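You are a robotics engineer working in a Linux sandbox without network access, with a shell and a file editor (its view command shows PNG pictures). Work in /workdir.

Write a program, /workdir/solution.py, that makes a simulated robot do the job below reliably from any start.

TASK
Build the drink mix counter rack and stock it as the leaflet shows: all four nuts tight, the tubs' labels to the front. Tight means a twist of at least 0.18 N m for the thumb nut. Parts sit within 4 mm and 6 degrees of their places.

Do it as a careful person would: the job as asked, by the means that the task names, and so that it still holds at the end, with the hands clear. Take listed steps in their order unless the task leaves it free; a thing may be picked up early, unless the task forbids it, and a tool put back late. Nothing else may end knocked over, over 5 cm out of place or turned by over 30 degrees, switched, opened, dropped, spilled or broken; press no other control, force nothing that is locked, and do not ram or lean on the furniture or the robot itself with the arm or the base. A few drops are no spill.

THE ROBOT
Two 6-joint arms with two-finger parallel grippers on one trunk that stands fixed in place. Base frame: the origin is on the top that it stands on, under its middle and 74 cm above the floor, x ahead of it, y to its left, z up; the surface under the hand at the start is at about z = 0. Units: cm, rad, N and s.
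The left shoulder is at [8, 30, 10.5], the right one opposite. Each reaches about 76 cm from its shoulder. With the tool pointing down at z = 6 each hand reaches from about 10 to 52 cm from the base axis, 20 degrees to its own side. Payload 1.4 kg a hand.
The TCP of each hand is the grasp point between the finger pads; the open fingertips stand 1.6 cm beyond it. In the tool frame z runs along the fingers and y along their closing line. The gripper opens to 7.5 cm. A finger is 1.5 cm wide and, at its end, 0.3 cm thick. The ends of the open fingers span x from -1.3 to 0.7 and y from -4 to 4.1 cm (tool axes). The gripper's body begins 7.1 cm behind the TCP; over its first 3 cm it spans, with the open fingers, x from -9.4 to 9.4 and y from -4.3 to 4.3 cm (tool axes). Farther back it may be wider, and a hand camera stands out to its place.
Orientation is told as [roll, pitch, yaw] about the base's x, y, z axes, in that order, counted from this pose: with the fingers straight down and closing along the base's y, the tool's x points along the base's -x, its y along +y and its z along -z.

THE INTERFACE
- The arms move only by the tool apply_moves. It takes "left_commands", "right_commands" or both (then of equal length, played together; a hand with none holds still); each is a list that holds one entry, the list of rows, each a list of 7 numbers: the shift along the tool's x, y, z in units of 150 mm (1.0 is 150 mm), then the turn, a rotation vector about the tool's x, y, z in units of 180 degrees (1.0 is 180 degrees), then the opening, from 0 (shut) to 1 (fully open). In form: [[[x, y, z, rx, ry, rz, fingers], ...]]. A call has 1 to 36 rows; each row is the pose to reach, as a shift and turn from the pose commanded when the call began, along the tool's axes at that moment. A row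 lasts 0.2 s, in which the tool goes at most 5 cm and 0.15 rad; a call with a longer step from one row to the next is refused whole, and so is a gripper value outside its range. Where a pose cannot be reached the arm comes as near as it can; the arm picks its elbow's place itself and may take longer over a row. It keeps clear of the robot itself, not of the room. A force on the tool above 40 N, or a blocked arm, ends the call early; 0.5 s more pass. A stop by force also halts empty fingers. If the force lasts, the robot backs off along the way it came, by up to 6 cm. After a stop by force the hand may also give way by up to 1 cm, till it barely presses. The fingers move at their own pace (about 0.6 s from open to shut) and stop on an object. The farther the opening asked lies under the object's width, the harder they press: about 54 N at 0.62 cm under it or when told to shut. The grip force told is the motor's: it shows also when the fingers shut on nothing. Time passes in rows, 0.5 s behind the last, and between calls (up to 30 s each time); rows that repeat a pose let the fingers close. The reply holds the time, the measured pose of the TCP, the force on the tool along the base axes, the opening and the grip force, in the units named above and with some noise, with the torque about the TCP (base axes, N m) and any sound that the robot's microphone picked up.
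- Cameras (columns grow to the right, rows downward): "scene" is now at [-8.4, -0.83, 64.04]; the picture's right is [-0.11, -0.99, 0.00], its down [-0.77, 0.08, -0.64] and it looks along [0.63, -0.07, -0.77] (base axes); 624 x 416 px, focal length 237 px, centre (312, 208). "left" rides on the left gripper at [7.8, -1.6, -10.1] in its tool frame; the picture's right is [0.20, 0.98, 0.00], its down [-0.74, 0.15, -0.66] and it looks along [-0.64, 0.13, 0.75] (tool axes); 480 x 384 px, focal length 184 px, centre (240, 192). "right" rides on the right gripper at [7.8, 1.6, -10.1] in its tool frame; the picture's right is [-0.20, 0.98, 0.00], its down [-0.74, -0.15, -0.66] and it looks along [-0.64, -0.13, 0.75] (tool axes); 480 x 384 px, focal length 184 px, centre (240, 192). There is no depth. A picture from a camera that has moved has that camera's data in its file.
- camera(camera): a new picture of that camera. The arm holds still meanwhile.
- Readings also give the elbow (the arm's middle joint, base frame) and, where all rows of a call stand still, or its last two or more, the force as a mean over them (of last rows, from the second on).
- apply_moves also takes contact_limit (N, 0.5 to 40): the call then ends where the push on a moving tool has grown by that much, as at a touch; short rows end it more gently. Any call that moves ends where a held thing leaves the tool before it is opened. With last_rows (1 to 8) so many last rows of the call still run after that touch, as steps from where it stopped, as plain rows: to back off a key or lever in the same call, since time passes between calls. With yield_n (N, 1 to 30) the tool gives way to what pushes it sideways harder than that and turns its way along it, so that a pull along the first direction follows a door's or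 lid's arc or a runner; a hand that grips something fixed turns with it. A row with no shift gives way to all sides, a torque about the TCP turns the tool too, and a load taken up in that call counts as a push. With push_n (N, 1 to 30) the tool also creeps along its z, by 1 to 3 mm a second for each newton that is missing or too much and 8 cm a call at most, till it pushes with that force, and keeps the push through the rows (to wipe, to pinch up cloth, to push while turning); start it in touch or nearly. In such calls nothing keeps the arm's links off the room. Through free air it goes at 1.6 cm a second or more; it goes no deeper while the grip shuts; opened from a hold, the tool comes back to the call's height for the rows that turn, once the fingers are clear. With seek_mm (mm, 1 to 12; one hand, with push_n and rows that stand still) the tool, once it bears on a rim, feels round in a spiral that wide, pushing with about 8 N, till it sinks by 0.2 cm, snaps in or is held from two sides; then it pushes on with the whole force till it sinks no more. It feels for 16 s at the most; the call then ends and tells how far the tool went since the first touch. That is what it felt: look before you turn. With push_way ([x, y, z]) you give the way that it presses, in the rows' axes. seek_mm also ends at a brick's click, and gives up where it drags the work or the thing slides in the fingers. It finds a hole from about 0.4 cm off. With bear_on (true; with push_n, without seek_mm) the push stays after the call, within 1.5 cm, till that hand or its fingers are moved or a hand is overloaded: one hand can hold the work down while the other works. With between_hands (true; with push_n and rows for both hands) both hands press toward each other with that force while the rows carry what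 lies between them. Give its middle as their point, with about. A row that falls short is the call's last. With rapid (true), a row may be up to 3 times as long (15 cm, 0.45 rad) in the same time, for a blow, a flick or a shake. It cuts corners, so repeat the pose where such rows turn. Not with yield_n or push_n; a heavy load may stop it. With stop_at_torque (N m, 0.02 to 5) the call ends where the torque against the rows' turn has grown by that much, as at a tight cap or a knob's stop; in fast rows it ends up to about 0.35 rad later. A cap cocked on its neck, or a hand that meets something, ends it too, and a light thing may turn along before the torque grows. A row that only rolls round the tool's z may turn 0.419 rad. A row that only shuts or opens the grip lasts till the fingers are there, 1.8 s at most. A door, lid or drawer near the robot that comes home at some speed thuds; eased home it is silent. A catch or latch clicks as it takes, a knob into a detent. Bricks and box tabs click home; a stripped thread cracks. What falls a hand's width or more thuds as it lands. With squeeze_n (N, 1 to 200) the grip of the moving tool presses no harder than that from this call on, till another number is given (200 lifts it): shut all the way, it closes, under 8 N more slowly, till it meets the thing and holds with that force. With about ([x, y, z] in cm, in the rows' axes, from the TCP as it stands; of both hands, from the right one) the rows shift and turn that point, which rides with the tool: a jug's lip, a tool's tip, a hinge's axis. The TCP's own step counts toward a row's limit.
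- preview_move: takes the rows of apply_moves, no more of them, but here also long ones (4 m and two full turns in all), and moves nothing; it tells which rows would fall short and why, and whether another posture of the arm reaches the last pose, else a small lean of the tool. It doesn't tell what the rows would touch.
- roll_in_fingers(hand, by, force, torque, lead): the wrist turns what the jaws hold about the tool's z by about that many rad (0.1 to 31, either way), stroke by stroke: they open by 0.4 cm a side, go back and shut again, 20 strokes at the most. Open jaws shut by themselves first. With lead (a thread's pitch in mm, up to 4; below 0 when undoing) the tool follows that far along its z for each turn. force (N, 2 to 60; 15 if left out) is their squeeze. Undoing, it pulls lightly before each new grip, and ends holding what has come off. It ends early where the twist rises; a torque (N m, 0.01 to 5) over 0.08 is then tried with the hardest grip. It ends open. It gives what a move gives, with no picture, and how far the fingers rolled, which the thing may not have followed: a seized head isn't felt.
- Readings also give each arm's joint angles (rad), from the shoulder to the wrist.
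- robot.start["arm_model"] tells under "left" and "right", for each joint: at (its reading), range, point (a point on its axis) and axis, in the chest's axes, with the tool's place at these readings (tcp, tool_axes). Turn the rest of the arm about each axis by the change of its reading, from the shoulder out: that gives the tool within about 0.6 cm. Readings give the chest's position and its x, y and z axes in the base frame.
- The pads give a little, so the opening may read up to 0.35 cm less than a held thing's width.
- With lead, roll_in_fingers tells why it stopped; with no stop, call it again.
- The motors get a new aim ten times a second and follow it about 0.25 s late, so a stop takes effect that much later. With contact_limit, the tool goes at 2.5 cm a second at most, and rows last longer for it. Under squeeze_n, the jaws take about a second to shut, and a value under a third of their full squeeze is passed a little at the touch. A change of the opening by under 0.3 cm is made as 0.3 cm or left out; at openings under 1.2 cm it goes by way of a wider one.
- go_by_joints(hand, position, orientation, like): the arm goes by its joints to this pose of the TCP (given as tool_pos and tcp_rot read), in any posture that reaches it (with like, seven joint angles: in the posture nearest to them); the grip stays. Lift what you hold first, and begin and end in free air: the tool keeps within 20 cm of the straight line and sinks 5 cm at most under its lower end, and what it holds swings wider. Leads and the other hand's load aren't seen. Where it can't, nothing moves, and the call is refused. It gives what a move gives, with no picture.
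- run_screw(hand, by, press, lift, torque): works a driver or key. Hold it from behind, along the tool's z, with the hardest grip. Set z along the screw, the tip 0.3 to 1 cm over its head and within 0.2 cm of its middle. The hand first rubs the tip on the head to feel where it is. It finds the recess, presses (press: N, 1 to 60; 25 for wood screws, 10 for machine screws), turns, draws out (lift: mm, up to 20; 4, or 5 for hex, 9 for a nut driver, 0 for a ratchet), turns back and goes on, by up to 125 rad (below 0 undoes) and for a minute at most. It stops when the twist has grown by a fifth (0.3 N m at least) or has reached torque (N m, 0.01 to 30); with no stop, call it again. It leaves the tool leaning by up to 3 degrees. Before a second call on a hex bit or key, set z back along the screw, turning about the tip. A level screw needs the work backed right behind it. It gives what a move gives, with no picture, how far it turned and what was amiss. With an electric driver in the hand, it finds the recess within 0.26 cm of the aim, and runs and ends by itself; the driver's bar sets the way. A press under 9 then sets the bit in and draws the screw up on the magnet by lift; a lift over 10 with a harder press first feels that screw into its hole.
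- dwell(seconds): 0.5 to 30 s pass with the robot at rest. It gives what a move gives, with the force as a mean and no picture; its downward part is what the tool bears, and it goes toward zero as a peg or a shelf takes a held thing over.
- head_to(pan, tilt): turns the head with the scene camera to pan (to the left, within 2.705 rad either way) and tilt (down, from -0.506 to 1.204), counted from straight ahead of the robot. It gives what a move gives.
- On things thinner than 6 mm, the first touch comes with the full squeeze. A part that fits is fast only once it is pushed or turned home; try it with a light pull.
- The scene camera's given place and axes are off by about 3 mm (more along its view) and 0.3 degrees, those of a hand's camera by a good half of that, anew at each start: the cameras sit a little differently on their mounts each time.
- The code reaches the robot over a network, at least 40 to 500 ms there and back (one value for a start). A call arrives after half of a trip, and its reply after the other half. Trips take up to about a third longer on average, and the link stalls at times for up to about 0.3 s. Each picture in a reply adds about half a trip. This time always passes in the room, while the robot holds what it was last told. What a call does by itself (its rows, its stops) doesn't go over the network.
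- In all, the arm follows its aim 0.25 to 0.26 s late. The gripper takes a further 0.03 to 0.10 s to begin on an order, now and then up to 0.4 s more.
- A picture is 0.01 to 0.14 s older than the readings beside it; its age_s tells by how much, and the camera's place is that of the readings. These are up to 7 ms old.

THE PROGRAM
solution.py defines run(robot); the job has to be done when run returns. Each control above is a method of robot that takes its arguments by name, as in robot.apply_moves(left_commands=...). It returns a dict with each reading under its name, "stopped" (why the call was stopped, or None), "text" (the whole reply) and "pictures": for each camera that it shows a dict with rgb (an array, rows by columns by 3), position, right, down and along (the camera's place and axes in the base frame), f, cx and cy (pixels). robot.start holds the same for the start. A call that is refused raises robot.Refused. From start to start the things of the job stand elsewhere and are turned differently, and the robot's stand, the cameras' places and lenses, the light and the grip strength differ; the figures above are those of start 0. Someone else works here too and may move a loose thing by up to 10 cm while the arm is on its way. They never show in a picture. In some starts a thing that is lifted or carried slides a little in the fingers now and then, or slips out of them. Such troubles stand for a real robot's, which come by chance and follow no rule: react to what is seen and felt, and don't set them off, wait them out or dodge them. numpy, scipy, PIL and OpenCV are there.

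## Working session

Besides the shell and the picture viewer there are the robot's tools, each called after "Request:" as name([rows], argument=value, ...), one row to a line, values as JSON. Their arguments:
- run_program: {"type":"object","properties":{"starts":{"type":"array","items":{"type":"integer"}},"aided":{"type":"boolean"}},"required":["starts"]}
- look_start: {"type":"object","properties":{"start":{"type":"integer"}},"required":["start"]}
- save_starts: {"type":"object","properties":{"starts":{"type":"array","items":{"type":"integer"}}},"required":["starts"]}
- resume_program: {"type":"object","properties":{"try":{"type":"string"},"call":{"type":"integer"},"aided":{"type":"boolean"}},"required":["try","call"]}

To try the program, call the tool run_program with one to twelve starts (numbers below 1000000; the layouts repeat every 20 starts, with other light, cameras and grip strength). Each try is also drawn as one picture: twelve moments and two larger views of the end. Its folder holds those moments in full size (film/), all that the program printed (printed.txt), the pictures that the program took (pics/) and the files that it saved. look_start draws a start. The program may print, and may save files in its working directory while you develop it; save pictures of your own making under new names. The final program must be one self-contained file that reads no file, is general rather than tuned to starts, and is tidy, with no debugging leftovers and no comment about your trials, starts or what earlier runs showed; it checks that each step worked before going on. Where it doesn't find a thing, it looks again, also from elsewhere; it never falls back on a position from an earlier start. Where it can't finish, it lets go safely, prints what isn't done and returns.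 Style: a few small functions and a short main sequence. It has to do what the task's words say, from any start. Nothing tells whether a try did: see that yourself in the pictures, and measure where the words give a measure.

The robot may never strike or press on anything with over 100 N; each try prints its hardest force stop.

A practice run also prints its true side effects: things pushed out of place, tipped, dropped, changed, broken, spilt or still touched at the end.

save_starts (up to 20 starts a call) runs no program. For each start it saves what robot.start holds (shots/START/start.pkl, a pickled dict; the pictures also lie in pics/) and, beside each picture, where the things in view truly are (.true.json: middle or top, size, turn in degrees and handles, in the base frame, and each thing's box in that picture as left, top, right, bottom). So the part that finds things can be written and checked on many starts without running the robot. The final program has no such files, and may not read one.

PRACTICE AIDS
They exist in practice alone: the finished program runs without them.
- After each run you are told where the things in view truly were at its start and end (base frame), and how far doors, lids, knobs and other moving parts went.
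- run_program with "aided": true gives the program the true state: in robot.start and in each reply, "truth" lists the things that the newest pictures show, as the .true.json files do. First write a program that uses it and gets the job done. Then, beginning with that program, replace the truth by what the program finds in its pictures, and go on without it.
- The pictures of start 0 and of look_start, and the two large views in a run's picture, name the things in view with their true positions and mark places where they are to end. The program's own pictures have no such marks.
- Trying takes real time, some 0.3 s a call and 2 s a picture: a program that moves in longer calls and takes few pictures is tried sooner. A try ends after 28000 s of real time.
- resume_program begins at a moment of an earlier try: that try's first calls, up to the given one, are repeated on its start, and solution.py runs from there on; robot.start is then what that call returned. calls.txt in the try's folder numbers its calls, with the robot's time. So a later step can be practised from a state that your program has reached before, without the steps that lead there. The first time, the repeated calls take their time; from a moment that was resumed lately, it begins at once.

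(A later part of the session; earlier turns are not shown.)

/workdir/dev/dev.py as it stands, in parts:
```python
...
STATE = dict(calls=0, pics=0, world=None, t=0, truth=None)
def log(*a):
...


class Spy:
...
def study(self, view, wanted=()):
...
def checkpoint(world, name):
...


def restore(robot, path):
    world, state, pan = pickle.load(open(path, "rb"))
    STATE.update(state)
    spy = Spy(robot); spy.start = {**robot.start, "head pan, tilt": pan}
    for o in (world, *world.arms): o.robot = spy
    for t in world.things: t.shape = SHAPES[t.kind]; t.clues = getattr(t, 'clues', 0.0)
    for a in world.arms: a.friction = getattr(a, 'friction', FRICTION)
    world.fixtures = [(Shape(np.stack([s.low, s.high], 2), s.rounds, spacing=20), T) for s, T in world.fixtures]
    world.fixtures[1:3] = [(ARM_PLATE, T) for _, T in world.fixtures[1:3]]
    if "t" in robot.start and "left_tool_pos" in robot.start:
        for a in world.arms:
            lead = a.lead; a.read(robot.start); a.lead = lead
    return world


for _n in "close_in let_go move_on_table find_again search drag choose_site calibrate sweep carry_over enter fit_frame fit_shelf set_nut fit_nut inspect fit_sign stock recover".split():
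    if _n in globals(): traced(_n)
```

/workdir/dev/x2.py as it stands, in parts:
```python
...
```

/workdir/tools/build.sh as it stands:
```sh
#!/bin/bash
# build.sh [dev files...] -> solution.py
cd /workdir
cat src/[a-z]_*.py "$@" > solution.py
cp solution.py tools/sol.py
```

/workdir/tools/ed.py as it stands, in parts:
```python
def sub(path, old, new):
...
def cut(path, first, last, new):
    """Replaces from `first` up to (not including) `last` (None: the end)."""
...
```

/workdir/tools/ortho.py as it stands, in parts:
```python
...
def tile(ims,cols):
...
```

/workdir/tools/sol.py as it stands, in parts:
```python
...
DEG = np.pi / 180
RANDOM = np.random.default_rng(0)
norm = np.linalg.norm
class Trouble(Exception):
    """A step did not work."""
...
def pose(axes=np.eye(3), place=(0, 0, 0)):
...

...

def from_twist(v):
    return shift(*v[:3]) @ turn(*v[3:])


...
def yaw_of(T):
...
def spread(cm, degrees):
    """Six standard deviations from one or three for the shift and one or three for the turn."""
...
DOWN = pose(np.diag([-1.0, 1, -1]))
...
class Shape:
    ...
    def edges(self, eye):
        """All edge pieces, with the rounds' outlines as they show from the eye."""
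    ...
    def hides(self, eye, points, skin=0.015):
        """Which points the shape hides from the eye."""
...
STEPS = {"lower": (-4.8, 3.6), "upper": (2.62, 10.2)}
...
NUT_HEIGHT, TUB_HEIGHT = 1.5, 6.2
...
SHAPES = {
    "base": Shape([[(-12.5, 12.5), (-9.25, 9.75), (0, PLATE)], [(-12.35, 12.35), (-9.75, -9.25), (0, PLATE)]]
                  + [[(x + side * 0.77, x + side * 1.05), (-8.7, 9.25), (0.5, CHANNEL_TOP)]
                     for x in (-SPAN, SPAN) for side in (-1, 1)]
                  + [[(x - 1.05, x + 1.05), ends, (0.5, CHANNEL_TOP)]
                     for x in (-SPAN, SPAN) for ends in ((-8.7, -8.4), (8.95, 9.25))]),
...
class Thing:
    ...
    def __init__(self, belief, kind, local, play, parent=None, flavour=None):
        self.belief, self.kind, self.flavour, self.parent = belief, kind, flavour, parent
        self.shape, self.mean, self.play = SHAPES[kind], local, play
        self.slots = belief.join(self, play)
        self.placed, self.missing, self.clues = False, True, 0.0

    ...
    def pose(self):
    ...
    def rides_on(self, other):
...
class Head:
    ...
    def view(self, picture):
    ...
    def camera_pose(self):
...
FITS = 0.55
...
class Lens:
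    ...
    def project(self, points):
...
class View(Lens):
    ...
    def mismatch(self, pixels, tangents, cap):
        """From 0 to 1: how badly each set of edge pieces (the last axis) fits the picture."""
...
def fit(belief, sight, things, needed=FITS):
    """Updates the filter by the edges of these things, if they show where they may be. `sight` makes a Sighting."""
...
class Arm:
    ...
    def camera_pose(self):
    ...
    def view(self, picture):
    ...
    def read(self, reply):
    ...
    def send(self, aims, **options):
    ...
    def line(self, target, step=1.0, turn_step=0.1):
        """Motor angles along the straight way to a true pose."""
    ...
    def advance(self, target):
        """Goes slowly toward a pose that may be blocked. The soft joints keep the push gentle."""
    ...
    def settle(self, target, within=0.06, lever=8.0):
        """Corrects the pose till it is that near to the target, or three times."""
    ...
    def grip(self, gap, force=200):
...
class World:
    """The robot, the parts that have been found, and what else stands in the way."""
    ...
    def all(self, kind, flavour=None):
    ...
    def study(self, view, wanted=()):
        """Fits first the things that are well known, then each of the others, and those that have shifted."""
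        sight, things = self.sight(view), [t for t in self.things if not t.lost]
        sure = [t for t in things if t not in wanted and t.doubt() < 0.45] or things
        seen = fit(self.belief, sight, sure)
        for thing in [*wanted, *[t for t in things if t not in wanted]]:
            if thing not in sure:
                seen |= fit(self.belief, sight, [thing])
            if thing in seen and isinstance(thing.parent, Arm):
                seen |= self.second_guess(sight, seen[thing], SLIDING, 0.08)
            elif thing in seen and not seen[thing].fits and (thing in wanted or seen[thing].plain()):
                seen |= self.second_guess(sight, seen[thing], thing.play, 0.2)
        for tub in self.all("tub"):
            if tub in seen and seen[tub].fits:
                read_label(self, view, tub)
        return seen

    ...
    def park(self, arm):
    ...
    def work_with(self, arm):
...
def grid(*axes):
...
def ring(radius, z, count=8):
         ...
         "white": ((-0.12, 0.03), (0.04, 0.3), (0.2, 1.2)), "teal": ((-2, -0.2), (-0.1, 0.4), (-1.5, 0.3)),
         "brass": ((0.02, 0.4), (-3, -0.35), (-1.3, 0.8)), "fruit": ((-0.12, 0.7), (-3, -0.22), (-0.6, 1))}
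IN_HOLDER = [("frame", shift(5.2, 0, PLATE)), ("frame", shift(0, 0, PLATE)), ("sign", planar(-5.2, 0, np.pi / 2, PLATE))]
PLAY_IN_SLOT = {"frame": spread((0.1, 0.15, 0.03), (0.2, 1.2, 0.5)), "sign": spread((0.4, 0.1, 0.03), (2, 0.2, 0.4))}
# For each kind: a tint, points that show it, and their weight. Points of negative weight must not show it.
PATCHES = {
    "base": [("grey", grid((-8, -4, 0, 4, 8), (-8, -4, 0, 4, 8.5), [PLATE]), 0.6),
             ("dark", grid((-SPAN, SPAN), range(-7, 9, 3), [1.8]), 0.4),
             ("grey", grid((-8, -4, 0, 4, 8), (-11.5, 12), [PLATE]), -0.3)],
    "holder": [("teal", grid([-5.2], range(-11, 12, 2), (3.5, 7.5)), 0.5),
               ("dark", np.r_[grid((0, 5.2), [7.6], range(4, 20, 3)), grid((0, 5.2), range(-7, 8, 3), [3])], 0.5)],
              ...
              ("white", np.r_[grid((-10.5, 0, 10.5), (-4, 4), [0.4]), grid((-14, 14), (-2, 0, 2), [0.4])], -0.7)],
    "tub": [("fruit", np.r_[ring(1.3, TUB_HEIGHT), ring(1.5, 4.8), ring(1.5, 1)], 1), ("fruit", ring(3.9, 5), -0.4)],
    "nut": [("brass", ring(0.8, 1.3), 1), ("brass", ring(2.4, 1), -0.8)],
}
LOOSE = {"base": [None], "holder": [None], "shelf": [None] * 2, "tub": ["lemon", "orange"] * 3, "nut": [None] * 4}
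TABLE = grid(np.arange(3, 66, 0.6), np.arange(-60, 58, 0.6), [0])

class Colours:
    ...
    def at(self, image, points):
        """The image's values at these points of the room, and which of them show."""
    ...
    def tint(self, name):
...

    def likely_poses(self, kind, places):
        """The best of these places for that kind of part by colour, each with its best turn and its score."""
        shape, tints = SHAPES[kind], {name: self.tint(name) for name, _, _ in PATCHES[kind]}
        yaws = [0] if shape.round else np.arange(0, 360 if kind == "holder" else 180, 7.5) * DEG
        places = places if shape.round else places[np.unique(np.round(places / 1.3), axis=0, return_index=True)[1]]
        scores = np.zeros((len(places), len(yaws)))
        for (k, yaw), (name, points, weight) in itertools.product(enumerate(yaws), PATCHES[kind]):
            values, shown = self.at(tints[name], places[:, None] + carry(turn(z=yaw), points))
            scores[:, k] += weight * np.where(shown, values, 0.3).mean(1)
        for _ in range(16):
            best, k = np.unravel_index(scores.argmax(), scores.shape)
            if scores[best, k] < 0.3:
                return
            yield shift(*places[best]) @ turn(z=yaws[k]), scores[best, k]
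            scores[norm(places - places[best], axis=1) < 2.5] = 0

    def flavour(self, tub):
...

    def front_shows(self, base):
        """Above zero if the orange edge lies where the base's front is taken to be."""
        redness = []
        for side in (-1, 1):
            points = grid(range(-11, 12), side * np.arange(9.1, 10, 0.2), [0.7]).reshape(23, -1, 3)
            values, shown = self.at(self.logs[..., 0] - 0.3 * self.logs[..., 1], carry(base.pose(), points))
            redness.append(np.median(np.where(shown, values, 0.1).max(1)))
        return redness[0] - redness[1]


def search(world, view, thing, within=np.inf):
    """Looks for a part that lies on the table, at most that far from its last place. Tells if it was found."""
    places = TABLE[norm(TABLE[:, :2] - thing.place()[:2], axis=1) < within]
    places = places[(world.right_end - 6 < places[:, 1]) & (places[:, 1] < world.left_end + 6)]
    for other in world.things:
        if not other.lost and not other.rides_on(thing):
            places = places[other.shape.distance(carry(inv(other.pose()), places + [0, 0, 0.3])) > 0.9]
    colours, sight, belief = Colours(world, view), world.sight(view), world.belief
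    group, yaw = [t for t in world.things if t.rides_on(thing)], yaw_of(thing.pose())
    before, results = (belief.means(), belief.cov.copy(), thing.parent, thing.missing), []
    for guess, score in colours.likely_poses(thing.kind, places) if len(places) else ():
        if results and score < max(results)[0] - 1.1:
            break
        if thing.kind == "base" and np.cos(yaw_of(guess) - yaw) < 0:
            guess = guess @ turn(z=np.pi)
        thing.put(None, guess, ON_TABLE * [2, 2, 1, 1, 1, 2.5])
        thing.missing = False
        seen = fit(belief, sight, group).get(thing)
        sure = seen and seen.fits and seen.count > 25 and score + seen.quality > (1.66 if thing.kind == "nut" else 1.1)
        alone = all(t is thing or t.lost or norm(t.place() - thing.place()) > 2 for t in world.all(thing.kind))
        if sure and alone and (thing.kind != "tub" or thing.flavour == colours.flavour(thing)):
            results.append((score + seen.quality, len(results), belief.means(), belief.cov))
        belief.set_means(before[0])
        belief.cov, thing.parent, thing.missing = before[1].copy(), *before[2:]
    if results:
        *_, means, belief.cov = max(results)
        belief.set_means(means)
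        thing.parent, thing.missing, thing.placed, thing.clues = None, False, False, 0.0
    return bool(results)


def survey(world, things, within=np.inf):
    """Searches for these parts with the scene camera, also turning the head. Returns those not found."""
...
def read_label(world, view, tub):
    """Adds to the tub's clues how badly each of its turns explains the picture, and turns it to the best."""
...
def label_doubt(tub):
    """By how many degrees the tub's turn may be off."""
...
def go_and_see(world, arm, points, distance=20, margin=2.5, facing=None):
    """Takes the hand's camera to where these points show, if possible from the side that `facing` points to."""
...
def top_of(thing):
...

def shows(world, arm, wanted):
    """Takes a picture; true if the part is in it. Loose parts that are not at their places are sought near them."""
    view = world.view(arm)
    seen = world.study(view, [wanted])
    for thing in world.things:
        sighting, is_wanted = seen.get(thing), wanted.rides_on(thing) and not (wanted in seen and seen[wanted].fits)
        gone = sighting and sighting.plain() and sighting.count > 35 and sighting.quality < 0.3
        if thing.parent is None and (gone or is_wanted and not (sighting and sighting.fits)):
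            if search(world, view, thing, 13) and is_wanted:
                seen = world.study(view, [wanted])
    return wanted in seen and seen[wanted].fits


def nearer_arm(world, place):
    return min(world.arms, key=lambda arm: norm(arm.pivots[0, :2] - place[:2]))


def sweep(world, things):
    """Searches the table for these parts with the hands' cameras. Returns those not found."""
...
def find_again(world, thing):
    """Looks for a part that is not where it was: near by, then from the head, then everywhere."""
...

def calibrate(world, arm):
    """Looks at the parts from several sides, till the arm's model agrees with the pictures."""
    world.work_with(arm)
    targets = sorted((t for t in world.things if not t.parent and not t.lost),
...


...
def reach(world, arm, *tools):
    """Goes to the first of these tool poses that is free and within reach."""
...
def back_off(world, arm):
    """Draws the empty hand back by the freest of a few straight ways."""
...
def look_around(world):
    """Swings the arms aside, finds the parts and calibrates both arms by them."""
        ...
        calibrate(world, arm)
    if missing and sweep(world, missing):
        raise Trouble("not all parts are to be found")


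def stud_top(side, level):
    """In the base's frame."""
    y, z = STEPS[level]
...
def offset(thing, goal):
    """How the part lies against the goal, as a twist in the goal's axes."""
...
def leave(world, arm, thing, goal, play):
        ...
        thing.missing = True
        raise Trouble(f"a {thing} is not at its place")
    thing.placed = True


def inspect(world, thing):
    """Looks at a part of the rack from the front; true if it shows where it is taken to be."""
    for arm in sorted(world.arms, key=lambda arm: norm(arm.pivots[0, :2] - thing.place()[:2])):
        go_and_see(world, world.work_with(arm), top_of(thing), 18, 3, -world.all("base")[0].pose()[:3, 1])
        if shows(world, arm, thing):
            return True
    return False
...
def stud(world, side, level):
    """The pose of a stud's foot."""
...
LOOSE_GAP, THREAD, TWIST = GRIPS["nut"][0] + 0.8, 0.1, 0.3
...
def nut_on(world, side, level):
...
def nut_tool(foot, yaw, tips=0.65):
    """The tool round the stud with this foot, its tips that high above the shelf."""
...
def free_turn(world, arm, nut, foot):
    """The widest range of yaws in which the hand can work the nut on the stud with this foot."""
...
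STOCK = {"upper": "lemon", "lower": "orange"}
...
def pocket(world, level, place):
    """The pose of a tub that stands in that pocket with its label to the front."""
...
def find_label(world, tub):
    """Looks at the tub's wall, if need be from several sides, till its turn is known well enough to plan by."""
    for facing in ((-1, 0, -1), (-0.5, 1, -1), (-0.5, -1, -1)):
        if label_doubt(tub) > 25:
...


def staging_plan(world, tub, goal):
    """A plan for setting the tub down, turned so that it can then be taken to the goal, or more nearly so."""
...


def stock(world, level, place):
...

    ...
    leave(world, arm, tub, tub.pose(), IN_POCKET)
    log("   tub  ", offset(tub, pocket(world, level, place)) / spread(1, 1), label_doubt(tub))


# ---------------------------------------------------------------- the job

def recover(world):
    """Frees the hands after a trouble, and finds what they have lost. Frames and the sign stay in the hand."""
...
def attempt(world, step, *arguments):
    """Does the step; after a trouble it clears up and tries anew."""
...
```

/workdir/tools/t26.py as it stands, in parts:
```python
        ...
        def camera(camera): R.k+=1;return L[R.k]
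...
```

```bash
cd /workdir && cat > /tmp/e.py <<'E'
exec(open('tools/ed.py').read())
sub('e','''         "brass": ((0.02, 0.4), (-3, -0.35), (-1.3, 0.8)), "fruit": ((-0.12, 0.7), (-3, -0.22), (-0.6, 1))}''',
'''         "brass": ((0.02, 0.4), (-3, -0.35), (-1.3, 0.8)),
         "lemon": ((-0.12, 0.15), (-3, -0.35), (-0.6, 1)), "orange": ((0.16, 0.9), (-3, -0.35), (-1.2, 0.6))}''')
sub('e','''# For each kind: a tint, points that show it, and their weight. Points of negative weight must not show it.''',
'''# For each kind: a tint, points that show it, and their weight. Points of negative weight must not show it.
# A round part is taken to have its -y toward the camera.''')
sub('e','''    "tub": [("fruit", np.r_[ring(1.3, TUB_HEIGHT), ring(1.5, 4.8), ring(1.5, 1)], 1), ("fruit", ring(3.9, 5), -0.4)],
''','''    **{flavour: [(flavour, grid((-1.3, 0, 1.3), [-1.9], (4.8, 5.3, 5.8)), 0.7), (flavour, ring(1.3, TUB_HEIGHT), 0.3),
                 (flavour, grid((-3.2, 3.2), (-1, 1), (4, 6)), -0.5)] for flavour in ("lemon", "orange")},
''')
cut('e','    def likely_poses(','    def front_shows','''    def outline_fits(self, shape, poses):
        """From 0 to 1: how well the shape's edges lie on the picture's at each of these poses."""
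        eye = np.array([0.1, -50 * shape.round, 60])
        middles, halves = shape.edges(eye)
        some = RANDOM.permutation(np.flatnonzero(~shape.hides(eye, middles)))[:80]
        points, ends = (carry_each(self.to_camera @ poses, p[some]) for p in (middles, middles + halves))
        pixels, cap = self.view.project(points), self.view.focal * (0.5 if shape.round else 1) / norm(points, axis=2)
        return 1 - self.view.mismatch(pixels, self.view.project(ends) - pixels, cap + 1)

    def likely_poses(self, thing, places):
        """The poses at these places that suit the part best by colour and outline, with their colour's score."""
        if thing.shape.round:
            x, y, _ = (self.view.owner.camera_pose()[:3, 3] - places).T
            poses = planar_each(*places.T[:2], np.arctan2(x, -y))
        else:
            places = places[np.unique(np.round(places / 1.3), axis=0, return_index=True)[1]]
            yaws = np.arange(0, 360 if thing.kind == "holder" else 180, 7.5) * DEG
            poses = planar_each(*np.repeat(places, len(yaws), 0).T[:2], np.tile(yaws, len(places)))
        scores = np.zeros(len(poses))
        for name, points, weight in PATCHES[thing.flavour or thing.kind]:
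            values, shown = self.at(self.tint(name), carry_each(poses, points))
            scores += weight * np.where(shown, values, 0.3).mean(1)
        best = np.argsort(-scores)[:8000]
        poses, scores = poses[best], scores[best]
        merits = (scores > 0.3) * (scores + 1.5 * self.outline_fits(thing.shape, poses))
        for _ in range(10):
            best = merits.argmax()
            if merits[best] > 0:
                yield poses[best], scores[best]
            merits[norm(poses[:, :3, 3] - poses[best, :3, 3], axis=1) < 2.5] = 0

''')
sub('e','colours.likely_poses(thing.kind, places)','colours.likely_poses(thing, places)')
sub('e',''' and (thing.kind != "tub" or thing.flavour == colours.flavour(thing)):''',''':''')
sub('a','''def from_twist(v):''','''def planar_each(x, y, yaw):
    poses = np.tile(np.eye(4), (len(x), 1, 1))
    poses[:, 0, 3], poses[:, 1, 3] = x, y
    poses[:, :3, :3] = Rotation.from_rotvec(np.outer(yaw, (0, 0, 1))).as_matrix()
    return poses


def carry_each(poses, points):
    return points @ poses[:, :3, :3].transpose(0, 2, 1) + poses[:, None, :3, 3]


def from_twist(v):''')
E
python3 /tmp/e.py && tools/build.sh dev/dev.py dev/x2.py && python3 tools/t26.py 'runs/008_start1*' | cut -c1-100 | tail -52;  python3 tools/t24.py 'runs/008_start1*'
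```

```text
113 [] o[ 0.18 -0.49  0.16] o[ 0.12 -0.2   0.25] o[ 0.13 -0.26  0.24] l[ 0.   -0.42  0.34] l[-0.   -
115 [] o[ 0.26 -0.64  0.2 ] o[ 0.21 -0.5   0.32] o[ 0.19 -0.41  0.34] l[ 0.01 -0.69  0.49] l[ 0.01 -
119 [] o[ 0.23 -0.65  0.17] o[ 0.14 -0.24  0.29] o[ 0.09 -0.08  0.38] l[-0.02 -0.68  0.41] l[-0.02 -
('base', np.False_) 6
[[  0.53   0.39 276.     0.92 104.    55.8   -0.6    2.  ]
 [  0.59   0.42 279.     1.   103.    64.8   -9.6    2.  ]
 [  0.49   0.52 258.     1.02 106.    32.4    1.2    2.  ]
 [  0.63   0.82 285.     1.45 115.    27.2  -14.1    2.  ]]
('base', np.True_) 27
[[  0.52   0.7  307.     1.22 104.    23.33 -14.5    2.  ]
 [  0.5    0.74 280.     1.23 106.    33.5    3.41   2.  ]
 [  0.56   0.72 293.     1.29 119.    23.87  -6.62   2.  ]
 [  0.48   0.82 309.     1.3  104.    21.94 -13.68   2.  ]]
('holder', np.False_) 12
[[  0.64   0.55 229.     1.19 104.    42.17  14.12   2.  ]
 [  0.68   0.54 278.     1.21 108.    41.1   14.     2.  ]
 [  0.68   0.55 235.     1.23 102.    45.86   9.1    2.  ]
 [  0.72   0.53 234.     1.26 104.    41.4   13.8    2.  ]]
('holder', np.True_) 21
[[  0.53   0.83 209.     1.36 110.    41.61  42.21   2.  ]
 [  0.53   0.82 208.     1.36 110.    39.63  42.12   2.  ]
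 [  0.43   0.93 230.     1.36 101.    40.63  16.29   2.  ]
 [  0.44   0.93 230.     1.37 101.    40.33  16.02   2.  ]]
('nut', np.False_) 3
[[  0.83   0.72  29.     1.55 106.    61.45 -54.48   2.  ]
 [  0.74   0.93  28.     1.67 110.    59.5  -44.86   2.  ]
 [  0.84   0.86  28.     1.7  110.    60.03 -45.21   2.  ]]
('nut', np.True_) 48
[[  0.83   0.86  37.     1.7  108.     8.32  -7.77   2.  ]
 [  0.93   0.81  37.     1.74 105.     9.93  -0.76   2.  ]
 [  0.9    0.89  37.     1.79 103.    12.84  -1.51   2.  ]
 [  0.99   0.84  37.     1.83 108.     7.62   1.86   2.  ]]
('shelf', np.False_) 133
[[  0.64   0.59 179.     1.23 106.    66.   -48.12   2.  ]
 [  0.56   0.67 179.     1.23 115.    64.86 -18.73   2.  ]
 [  0.45   0.8  123.     1.25 104.    23.13 -42.06   2.  ]
 [  0.67   0.66 181.     1.33 108.    31.71 -32.95   2.  ]]
('shelf', np.True_) 48
[[  0.34   0.62  29.     0.96 102.    24.57 -50.64   2.  ]
 [  0.39   0.69 114.     1.08 100.    31.81 -47.41   2.  ]
 [  0.38   0.7  150.     1.08 100.    31.32 -47.11   4.  ]
 [  0.38   0.72 122.     1.1  100.    32.64 -47.33   2.  ]]
('tub', np.False_) 23
[[  0.76   0.51  39.     1.28 108.     9.6   54.6    2.  ]
 [  0.82   0.53  36.     1.35 104.     9.    53.4    2.  ]
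 [  0.88   0.53  38.     1.41 104.     7.8   51.     2.  ]
 [  0.87   0.57  30.     1.44 108.     9.66  51.53   2.  ]]
('tub', np.True_) 104
[[  0.38   0.89  64.     1.27 103.    47.6   -6.32   2.  ]
 [  0.44   0.85  55.     1.3  104.    46.2  -16.59   2.  ]
 [  0.38   0.92  64.     1.3  103.    50.25 -20.82   2.  ]
 [  0.5    0.82  55.     1.32 110.    49.54  18.06   2.  ]]
100 3 [] [0.7 0.6 0.6 0.6 0.7 0.7 0.9 0.9 0.8 0.3 0.3 0.3 0.4] 10.8
101 1 [] [0.2 0.2 0.3 0.4 0.4 0.4 0.3 0.4 0.4 0.4 0.4 0.4 0.3] 9.0
102 3 [] [0.3 0.4 0.4 0.5 0.4 0.5 0.6 0.6 0.5 0.1 0.2 0.2 0.1] 10.8
103 1 [] [0.5 0.4 0.5 0.  0.1 0.1 0.2 0.2 0.2 0.3 0.3 0.4 0.3] 8.1
104 1 [] [0.2 0.4 0.3 0.3 0.1 0.1 0.4 0.3 0.2 0.3 0.3 0.3 0.3] 8.5
105 2 [] [0.5 0.7 0.7 0.8 0.8 0.8 0.8 1.  0.8 0.4 0.5 0.5 0.5] 9.1
106 1 [] [0.4 0.5 0.3 0.5 0.6 0.3 0.2 0.1 0.2 0.8 1.1 1.  0.8] 7.1
108 1 [] [0.2 0.4 0.3 0.3 0.3 0.4 0.4 0.4 0.5 0.  0.1 0.1 0.1] 7.7
110 1 [] [ 0.7  0.5  0.4  0.5  0.5  0.3  0.4  0.5  0.4  0.6  0.5  0.6 82.5] 7.2
113 1 [] [0.6 0.5 0.6 0.7 0.8 0.6 0.7 0.5 0.6 0.7 1.  0.8 0.8] 5.1
115 1 [] [0.4 0.5 0.6 0.4 0.6 0.5 0.5 0.5 0.6 0.4 0.5 0.4 0.4] 4.8
119 1 [] [0.2 0.3 0.2 0.3 0.4 0.4 0.4 0.3 0.3 0.3 0.4 0.3 0.4] 5.4
```

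```bash
cd /workdir && for k in shelf tub nut frame sign; do echo $k; cat runs/037_start1*/dev.txt | grep -E "^\[.*  o[0-9]+ (left|right)" | grep -oE "fit [0-9/]+ $k:[0-9]+:[0-9.]+" | awk '{split($3,a,":"); printf "%s:%s ",a[2],a[3]}' | cut -c1-700; echo; done; python3 -c "
exec(open('tools/sol.py').read())
print({k:len(s.middles) for k,s in SHAPES.items()})"
```

```text
shelf
149:0.47 54:0.39 56:0.38 54:0.41 56:0.41 56:0.36 54:0.43 54:0.46 54:0.35 54:0.48 54:0.43 53:0.45 55:0.45 54:0.44 53:0.47 52:0.54 89:0.36 149:0.93 145:0.93 81:0.88 81:0.93 75:0.65 82:0.88 94:0.69 80:0.88 106:0.78 82:0.85 102:0.85 79:0.85 123:0.91 79:0.85 128:0.87 79:0.87 165:0.83 150:0.93 148:0.91 119:0.87 119:0.76 111:0.86 121:0.80 133:0.65 134:0.64 121:0.77 156:0.77 114:0.82 158:0.72 167:0.64 145:0.94 147:0.93 91:0.85 90:0.81 107:0.78 92:0.77 152:0.68 92:0.74 138:0.70 88:0.74 162:0.78 92:0.67 87:0.69 147:0.84 143:0.82 108:0.83 108:0.73 133:0.77 130:0.79 128:0.86 104:0.65 129:0.83 105:0.74 133:0.86 108:0.74 130:0.82 105:0.72 125:0.86 103:0.75 122:0.84 139:0.86 150:0.91 146:0.90 81:0.81 81:0.

tub
63:0.19 65:0.65 66:0.88 60:0.63 66:0.85 66:0.73 64:0.89 49:0.47 58:0.43 58:0.74 56:0.75 50:0.32 65:0.82 60:0.63 66:0.48 62:0.35 53:0.26 69:0.52 69:0.67 51:0.45 68:0.37 69:0.58 48:0.38 61:0.33 47:0.28 46:0.37 50:0.38 70:0.81 63:0.71 62:0.85 72:0.54 66:0.79 

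nut
53:0.94 53:0.94 28:0.86 53:0.96 52:0.90 27:0.81 27:1.00 53:0.98 52:0.98 53:0.92 29:0.97 30:1.00 53:0.96 52:0.96 53:0.91 30:0.90 29:0.86 53:1.00 53:0.98 30:0.80 29:0.86 53:0.96 53:0.96 53:0.96 29:0.66 29:0.69 53:0.98 52:0.98 53:1.00 28:0.82 28:0.75 53:0.94 52:0.92 53:0.89 28:0.96 52:0.92 53:0.96 28:1.00 28:0.96 53:0.91 

frame
196:0.79 178:0.87 175:0.86 78:0.71 77:0.58 80:0.64 82:0.72 82:0.71 81:0.70 81:0.79 83:0.78 84:0.79 86:0.73 88:0.76 89:0.74 89:0.82 90:0.76 89:0.80 88:0.78 89:0.83 88:0.69 84:0.39 196:0.79 135:0.72 81:0.93 81:0.89 126:0.90 79:0.87 115:0.86 79:0.87 113:0.84 79:0.85 93:0.89 80:0.80 107:0.96 80:0.78 95:0.88 58:0.74 91:0.87 51:0.76 93:0.87 181:0.80 134:0.72 81:0.93 80:0.88 205:0.90 80:0.80 196:0.88 78:0.71 193:0.90 78:0.78 180:0.86 79:0.84 177:0.89 48:0.65 182:0.90 67:0.21 62:0.11 62:0.15 196:0.76 150:0.77 79:0.78 82:0.84 78:0.83 149:0.82 75:0.73 152:0.82 77:0.78 58:0.74 131:0.82 50:0.78 179:0.79 129:0.72 71:0.85 77:0.81 78:0.85 151:0.89 78:0.87 157:0.84 77:0.73 140:0.90 78:0.82 139:0.91 77:0.82 

sign
109:0.87 89:0.80 36:0.92 35:0.83 87:0.97 35:0.91 81:0.98 34:0.94 35:0.89 33:0.88 31:0.90 31:0.84 30:0.90 111:0.80 99:0.82 40:0.85 39:0.87 82:0.96 40:0.88 76:0.95 40:0.85 76:0.92 38:0.66 81:0.91 38:0.76 80:0.91 39:0.77 79:0.92 37:0.73 80:0.91 35:0.71 114:0.94 34:0.79 130:0.93 

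{'base': 364, 'frame': 322, 'shelf': 256, 'sign': 172, 'nut': 84, 'tub': 96, 'holder': 400}
```

```bash
cd /workdir && grep -E "fit [0-9/]+ tub" runs/037_start1*/dev.txt | cut -c6-150; cat tools/mont.py
```

```text
037_start105/dev.txt:[43 140s]   o17 right d0.07,0.09 fit 35/98 tub:63:0.19 tub[-4.   -2.38  0.01] y64 t0.0/0 base[0.53 0.03 0.01] y0 t0.0/0
037_start105/dev.txt:[43 140s]   o18 right d0.02,0.01 fit 100/100 tub:65:0.65 tub[-0.38  0.01  0.02] y64 t0.0/0 base[0.51 0.02 0.01] y-0 t0.0/0
037_start105/dev.txt:[45 144s]   o19 right d0.02,0.14 fit 223/261 tub:66:0.88 tub[ 0.65 -0.19 -0.01] y101 t0.0/0 base[0.51 0.02 0.01] y-0 t0.0/0
037_start105/dev.txt:[47 148s]   o20 right d0.03,0.18 fit 393/393 tub:60:0.63 tub[ 0.62 -0.21 -0.01] y23 t0.1/0 base[0.5  0.   0.02] y-0 t0.0/0
037_start105/dev.txt:[49 151s]   o21 right d0.02,0.09 fit 308/326 tub:66:0.85 tub[ 0.6  -0.14 -0.01] y89 t0.1/0 base[0.5  0.01 0.02] y-0 t0.0/0
037_start105/dev.txt:[51 153s]   o22 right d0.04,0.10 fit 518/518 tub:66:0.73 tub[ 0.78  0.03 -0.03] y132 t0.1/0 base[0.5  0.01 0.02] y-0 t0.0/0
037_start105/dev.txt:[53 157s]   o23 right d0.06,0.26 fit 416/416 tub:64:0.89 tub[ 0.71  0.05 -0.04] y79 t0.1/0 base[0.5  0.01 0.02] y-0 t0.0/0
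037_start105/dev.txt:[174 372s]   o44 left d0.04,0.10 fit 567/616 tub:49:0.47 base:277:0.67 base[ 0.46 -0.04  0.02] y0 t0.1/0 base[ 0.46 -0.04  0
037_start105/dev.txt:[349 646s]   o66 right d0.01,0.09 fit 767/825 tub:58:0.43 frame:195:0.76 frame[ 0.52 -0.03  0.01] y-0 t0.2/0 base[ 0.37 -0.0
037_start106/dev.txt:[46 150s]   o17 right d0.19,0.14 fit 109/109 tub:58:0.74 tub[ 1.08 -0.52 -0.  ] y84 t0.1/0 base[ 1.09 -0.06 -0.06] y0 t0.0/0
037_start106/dev.txt:[48 154s]   o18 right d0.07,0.19 fit 253/280 tub:56:0.75 tub[ 1.05 -0.38  0.  ] y21 t0.0/0 base[ 1.09 -0.06 -0.06] y0 t0.1/0
037_start106/dev.txt:[52 162s]   o20 right d0.03,0.18 fit 773/823 tub:50:0.32 tub:67:0.82 tub[ 1.04 -0.33 -0.  ] y81 t0.1/0 base[ 1.08 -0.06 -0.0
037_start106/dev.txt:[57 185s]   o21 left d0.07,0.21 fit 605/605 tub:65:0.82 tub[ 1.05 -0.16 -0.  ] y137 t0.1/0 base[ 1.09 -0.07 -0.06] y0 t0.1/0
037_start106/dev.txt:[59 188s]   o22 left d0.11,0.19 fit 480/480 tub:60:0.63 tub[ 1.08 -0.14 -0.02] y55 t0.0/0 base[ 1.08 -0.07 -0.06] y0 t0.1/0
037_start106/dev.txt:[328 629s]   o109 left d0.05,0.09 fit 321/387 tub:66:0.48 sign:35:0.91 sign[ 0.79 -0.28  0.09] y-0 t6.2/6 base[ 0.64 -0.17  
037_start110/dev.txt:[21 64s]   o7 left d0.16,0.45 fit 642/716 tub:62:0.35 
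037_start110/dev.txt:[40 126s]   o15 right d0.02,0.20 fit 259/329 tub:53:0.26 
037_start110/dev.txt:[44 136s]   o17 right d0.00,0.00 fit 0/69 tub:69:0.52 tub[ 0.51 -0.15 -0.  ] y29 t0.0/0 base[ 0.28 -0.   -0.01] y-0 t0.1/0
037_start110/dev.txt:[44 136s]   o18 right d0.01,0.04 fit 69/69 tub:69:0.67 tub[-0.08 -0.28 -0.01] y29 t0.0/0 base[ 0.25  0.01 -0.01] y-0 t0.1/0
037_start110/dev.txt:[49 157s]   o19 left d0.28,0.72 fit 490/541 tub:51:0.45 tub:47:0.87 tub[ 0.47 -0.13 -0.  ] y53 t0.1/0 base[ 0.25  0.02 -0.01
037_start110/dev.txt:[51 160s]   o20 left d0.19,0.28 fit 154/263 tub:68:0.37 tub:51:0.88 tub[ 0.45 -0.12 -0.  ] y53 t0.1/0 base[ 0.25  0.02 -0.  
037_start110/dev.txt:[53 164s]   o21 left d0.05,0.12 fit 163/404 tub:69:0.58 tub:53:0.58 tub:73:0.14 tub:56:0.62 tub[ 0.46 -0.08 -0.  ] y53 t0.1/
037_start110/dev.txt:[55 169s]   o22 left d0.03,0.20 fit 379/427 tub:48:0.38 tub:68:0.79 tub[ 0.33 -0.04  0.  ] y144 t0.1/0 base[0.25 0.02 0.  ] 
037_start110/dev.txt:[57 173s]   o23 left d0.03,0.15 fit 570/631 tub:61:0.33 tub:69:0.77 tub[ 0.33 -0.03 -0.01] y77 t0.1/0 base[0.25 0.02 0.  ] y
037_start110/dev.txt:[170 366s]   o47 right d0.15,0.28 fit 440/487 tub:47:0.28 base:148:0.81 base[ 0.22 -0.05  0.05] y0 t0.1/0 base[ 0.22 -0.05  
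037_start110/dev.txt:[210 438s]   o53 right d0.03,0.20 fit 646/692 tub:46:0.37 frame:148:0.89 frame[0.21 0.05 0.  ] y0 t1.3/2 base[ 0.25  0.06 -0
037_start112/dev.txt:[40 128s]   o16 right d0.04,0.20 fit 207/354 tub:50:0.38 tub:47:0.36 tub:50:0.40 tub:68:0.62 tub[ 0.19 -0.07 -0.  ] y51 t0.0
037_start112/dev.txt:[42 132s]   o17 right d0.10,0.19 fit 462/462 tub:70:0.81 tub[ 0.19 -0.06 -0.01] y100 t0.0/0 base[ 0.03  0.07 -0.01] y-0 t0.1
037_start112/dev.txt:[44 136s]   o18 right d0.06,0.12 fit 736/736 tub:63:0.71 tub[ 0.24  0.07 -0.01] y-81 t0.1/0 base[ 0.02  0.07 -0.01] y-0 t0.1
037_start112/dev.txt:[46 141s]   o19 right d0.02,0.06 fit 498/498 tub:62:0.85 tub[ 0.23  0.07 -0.01] y-81 t0.1/0 base[ 0.02  0.07 -0.  ] y-0 t0.1
037_start112/dev.txt:[48 145s]   o20 right d0.03,0.12 fit 477/549 tub:72:0.54 tub:72:0.56 tub[ 0.26  0.08 -0.02] y-81 t0.1/0 base[ 0.02  0.08 -0.
037_start112/dev.txt:[53 172s]   o21 left d0.06,0.25 fit 589/589 tub:66:0.79 tub[ 0.22  0.1  -0.02] y67 t0.1/0 base[ 0.02  0.08 -0.  ] y-0 t0.1/0
import sys,cv2,numpy as np
# usage: mont.py out cols scale files...
out,cols,sc=sys.argv[1],int(sys.argv[2]),float(sys.argv[3])
ims=[]
for f in sys.argv[4:]:
    crop=None
    if ':' in f: f,c=f.split(':');crop=[int(v) for v in c.split(',')]
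    im=cv2.imread(f)
    if crop: im=im[crop[1]:crop[3],crop[0]:crop[2]]
    im=cv2.resize(im,None,fx=sc,fy=sc,interpolation=cv2.INTER_CUBIC if sc>1 else cv2.INTER_AREA)
    cv2.putText(im,'/'.join(f.split('/')[-3::2])[-32:],(3,12),0,0.4,(0,255,255),1)
    ims.append(im)
h=max(i.shape[0] for i in ims);w=max(i.shape[1] for i in ims)
rows=(len(ims)+cols-1)//cols
M=np.zeros((rows*h,cols*w,3),np.uint8)
for k,i in enumerate(ims): M[k//cols*h:k//cols*h+i.shape[0],k%cols*w:k%cols*w+i.shape[1]]=i
cv2.imwrite(out,M)
```

```bash
cd /workdir && python3 tools/mont.py /tmp/v.png 2 1.1 runs/037_start110/o017.jpg:200,20,760,420 runs/037_start110/o021.jpg:200,20,760,420 runs/037_start105/o020.jpg:200,20,760,420 runs/037_start106/o022.jpg:200,20,760,420
```

```text
(no output)
```

View /tmp/v.png

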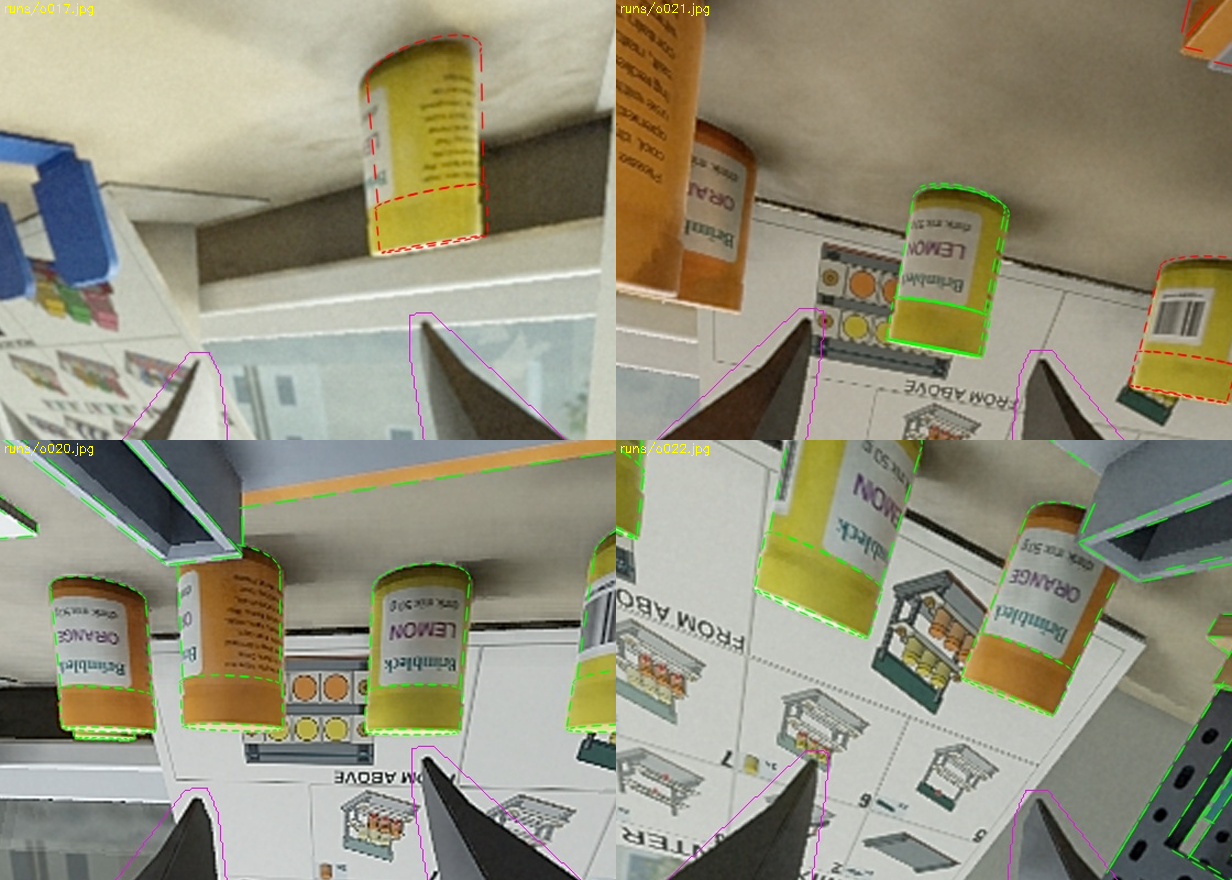

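```bash
cd /workdir
cat > /tmp/e.py <<'E'
exec(open('tools/ed.py').read())
sub('b','self.placed, self.missing, self.clues = False, True, 0.0','self.placed, self.missing, self.confirmed, self.clues = False, True, False, 0.0')
sub('d','''        for tub in self.all("tub"):
            if tub in seen and seen[tub].fits:
                read_label(self, view, tub)
''','''        for thing, sighting in seen.items():
            thing.confirmed |= sighting.quality > 0.7 and sighting.plain()
            if thing.kind == "tub" and sighting.fits:
                read_label(self, view, thing)
''')
sub('e','''def search(world, view, thing, within=np.inf):
    """Looks for a part that lies on the table, at most that far from its last place. Tells if it was found."""
    places = TABLE[norm(TABLE[:, :2] - thing.place()[:2], axis=1) < within]
    places = places[(world.right_end - 6 < places[:, 1]) & (places[:, 1] < world.left_end + 6)]
''','''def search(world, view, thing, within=np.inf, needed=FITS):
    """Looks for a part that lies on the table, at most that far from its last place. Tells if it was found."""
    places = TABLE[(norm(TABLE[:, :2] - thing.place()[:2], axis=1) < within) & (TABLE[:, 0] < FARTHEST[thing.kind])]
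    places = places[(world.right_end - 6 < places[:, 1]) & (places[:, 1] < world.left_end + 6)]
''')
sub('e','''seen = fit(belief, sight, group).get(thing)''','''seen = fit(belief, sight, group, needed).get(thing)''')
sub('e','''        sure = seen and seen.fits and seen.count > 25 and score + seen.quality > (1.66 if thing.kind == "nut" else 1.1)
''','''        sure = seen and seen.fits and seen.count > 25 and score + seen.quality > CONVINCING[thing.kind]
''')
sub('e','''TABLE = grid(''','''FARTHEST = {"base": 50, "holder": 56, "shelf": 52, "tub": 66, "nut": 54}
CONVINCING = {"base": 1.1, "holder": 1.25, "shelf": 1.05, "tub": 1.25, "nut": 1.6}
TABLE = grid(''')
sub('e','''        thing.parent, thing.missing, thing.placed, thing.clues = None, False, False, 0.0''',
'''        thing.parent, thing.missing, thing.placed, thing.confirmed, thing.clues = None, False, False, False, 0.0''')
cut('f','def shows(','def nearer_arm','''def shows(world, arm, wanted):
    """Takes a picture; true if the part is in it. Loose parts that fit it badly are sought near their places."""
    view = world.view(arm)
    seen = world.study(view, [wanted])
    for thing in [t for t in world.things if t.parent is None and not t.lost]:
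        sighting = seen.get(thing)
        quality, plain = (sighting.quality, sighting.plain() and sighting.count > 35) if sighting else (0, False)
        absent = wanted.rides_on(thing) and not any(t in seen and seen[t].fits for t in (thing, wanted))
        if absent or plain and quality < (0.75 if thing.kind == "shelf" else 0.4):
            if search(world, view, thing, 13, max(FITS, quality + 0.12)) and wanted.rides_on(thing):
                seen = world.study(view, [wanted])
    return wanted in seen and seen[wanted].fits


''')
sub('f','''def calibrate(world, arm):''','''def look_at(world, thing, facing=(-0.9, 0, 0.5)):
    """Looks at a loose part from near by, and searches for it if it is not there."""
    arm = world.work_with(nearer_arm(world, thing.place()))
    go_and_see(world, arm, top_of(thing), 17 + thing.shape.radius / 2, 3, np.array(facing))
    if not shows(world, arm, thing):
        find_again(world, thing)


def calibrate(world, arm):''')
sub('g','''    if missing and sweep(world, missing):
        raise Trouble("not all parts are to be found")
''','''    if missing and sweep(world, missing):
        raise Trouble("not all parts are to be found")
    for thing in sorted(world.things, key=lambda t: t.place()[1])[::-1]:
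        if not thing.parent and not thing.confirmed:
            look_at(world, thing)
''')
cut('j','    for facing in ((-1, 0, -1)','def staging_plan','''    for facing in ((-0.9, 0, 0.4), (-0.3, 0.9, 0.4), (-0.3, -0.9, 0.4)):
        if label_doubt(tub) > 25:
            look_at(world, tub, facing)


''')
sub('j','''    log("   tub  ", offset(tub, pocket(world, level, place)) / spread(1, 1), label_doubt(tub))
''','''    log("   tub  ", offset(tub, pocket(world, level, place)) / spread(1, 1), label_doubt(tub))
    if label_doubt(tub) > 4:
        inspect(world, tub)
        log("   tub  ", offset(tub, pocket(world, level, place)) / spread(1, 1), label_doubt(tub))
    check_place(tub, pocket(world, level, place))
''')
sub('h','''        raise Trouble(f"a {thing} is not at its place")
    thing.placed = True
''','''        raise Trouble(f"a {thing} is not at its place")
    check_place(thing, goal)


def check_place(thing, goal):
    miss = offset(thing, goal)
    thing.placed = norm(miss[:3]) < (0.7 if thing.kind == "nut" else 0.32) and norm(miss[3:]) < 4 * DEG
    if not thing.placed:
        raise Trouble(f"a {thing} does not sit right")
''')
sub('dev/dev.py',"t.clues = getattr(t, 'clues', 0.0)","t.clues = getattr(t, 'clues', 0.0); t.confirmed = getattr(t, 'confirmed', True)")
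sub('dev/dev.py','inspect fit_sign','look_at inspect fit_sign')
E
python3 /tmp/e.py && cat > dev/x9.py <<'E'
def run(robot):
    w = World(Spy(robot))
    try:
        look_around(w); checkpoint(w, 'look')
        attempt(w, set_base); checkpoint(w, 'base')
        for side in (1, -1): attempt(w, fit_frame, side)
        for level in STEPS: attempt(w, fit_shelf, level)
        checkpoint(w, 'shelves')
        for level in STEPS:
            for side in (1, -1): attempt(w, fit_nut, side, level)
        checkpoint(w, 'nuts')
        attempt(w, fit_sign); checkpoint(w, 'sign')
        STATE["rec"] = 1
        for level in STOCK:
            for place in (0, 1, -1): attempt(w, stock, level, place)
        checkpoint(w, 'tubs')
        for arm in w.arms: w.park(arm)
    except Exception:
        traceback.print_exc(file=sys.stdout, limit=-3); checkpoint(w, 'fail')
E
tools/build.sh dev/dev.py dev/x9.py && python3 tools/t24.py 'runs/008_start1[01][0358]'
```

```text
100 1 [] [0.7 0.7 0.9 0.7 0.6 0.6 0.9 0.9 0.7 0.2 0.3 0.2 0.4] 7.2
103 1 [] [0.4 0.4 0.4 0.1 0.2 0.1 0.2 0.1 0.1 0.3 0.3 0.4 0.3] 7.6
105 2 [] [0.5 0.6 0.7 0.8 0.7 0.7 0.7 0.9 0.7 0.5 0.4 0.4 0.4] 9.0
108 1 [] [0.3 0.2 0.3 0.2 0.1 0.1 0.2 0.2 0.2 0.4 0.4 0.3 0.3] 7.2
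110 3 ['nut'] [0.2 0.1 0.2 0.2 0.2 0.3 0.3 0.3 0.3 0.3 0.3 0.3] 8.6
113 1 [] [0.6 0.5 0.6 0.8 0.8 0.6 0.7 0.7 0.7 0.7 0.8 1.  0.8] 6.8
115 1 [] [1.3 1.1 1.5 1.1 1.1 1.6 1.4 1.2 1.4 0.7 0.7 0.9 0.6] 6.2
```

```bash
cd /workdir && cat > dev/x9.py <<'E'
def twist_test(w, side, level):
    nut, foot = nut_on(w, side, level), stud(w, side, level)[:3, 3]
    ranges = {arm: free_turn(w, arm, nut, foot) for arm in w.arms}
    arm = max(ranges, key=lambda arm: np.ptp(ranges[arm])); low, high = ranges[arm]
    reach(w, arm, *[nut_tool(foot, high, tips) for tips in (3, 2.3)])
    arm.advance(nut_tool(foot, high)); arm.settle(nut_tool(foot, high), 0.2)
    arm.grip(0)
    q0, lead = arm.q.copy(), arm.lead.copy()
    path = arm.line(nut_tool(foot, low), 1, 0.04)
    for k, q in enumerate(path[:30]):
        arm.send([q + lead] * 3)
        log("   twist", k, round((high - yaw_of(arm.poses(q)[0] @ DOWN)) / DEG, 1), round((high - yaw_of(arm.pose() @ DOWN)) / DEG, 1), arm.reply[arm.side + "_torque"], arm.reply[arm.side + "_ft_force"], arm.gap)
        if norm(arm.pose()[:2, 3] - foot[:2]) > 1.0: break
    arm.lead = np.zeros(6)
    arm.send([arm.q] * 2)
    arm.grip(LOOSE_GAP)
    back_off(w, arm)


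def dare(w, step, *a):
    try:
        attempt(w, step, *a)
    except Exception:
        print("FAILED", step.__name__, a); log("FAILED", step.__name__, a)
        traceback.print_exc(file=sys.stdout, limit=-2); checkpoint(w, 'fail')
        STATE["fails"] = STATE.get("fails", 0) + 1
        if STATE["fails"] > 3 or step.__name__ in ("set_base", "fit_frame", "fit_shelf"): raise SystemError


def run(robot):
    w = World(Spy(robot))
    try:
        look_around(w); checkpoint(w, 'look')
        dare(w, set_base); checkpoint(w, 'base')
        for side in (1, -1): dare(w, fit_frame, side)
        for level in STEPS: dare(w, fit_shelf, level)
        checkpoint(w, 'shelves')
        for level in STEPS:
            for side in (1, -1):
                dare(w, fit_nut, side, level)
                if os.getcwd().endswith("0") and level == "lower" and side == -1 and not STATE.get("fails"): twist_test(w, side, level)
        checkpoint(w, 'nuts')
        dare(w, fit_sign); checkpoint(w, 'sign')
        STATE["rec"] = 1
        for level in STOCK:
            for place in (0, 1, -1): dare(w, stock, level, place)
        checkpoint(w, 'tubs')
        for arm in w.arms: w.park(arm)
    except SystemError:
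        pass
    except Exception:
        traceback.print_exc(file=sys.stdout, limit=-3); checkpoint(w, 'fail')
E
tools/build.sh dev/dev.py dev/x9.py
```

```text
(no output)
```

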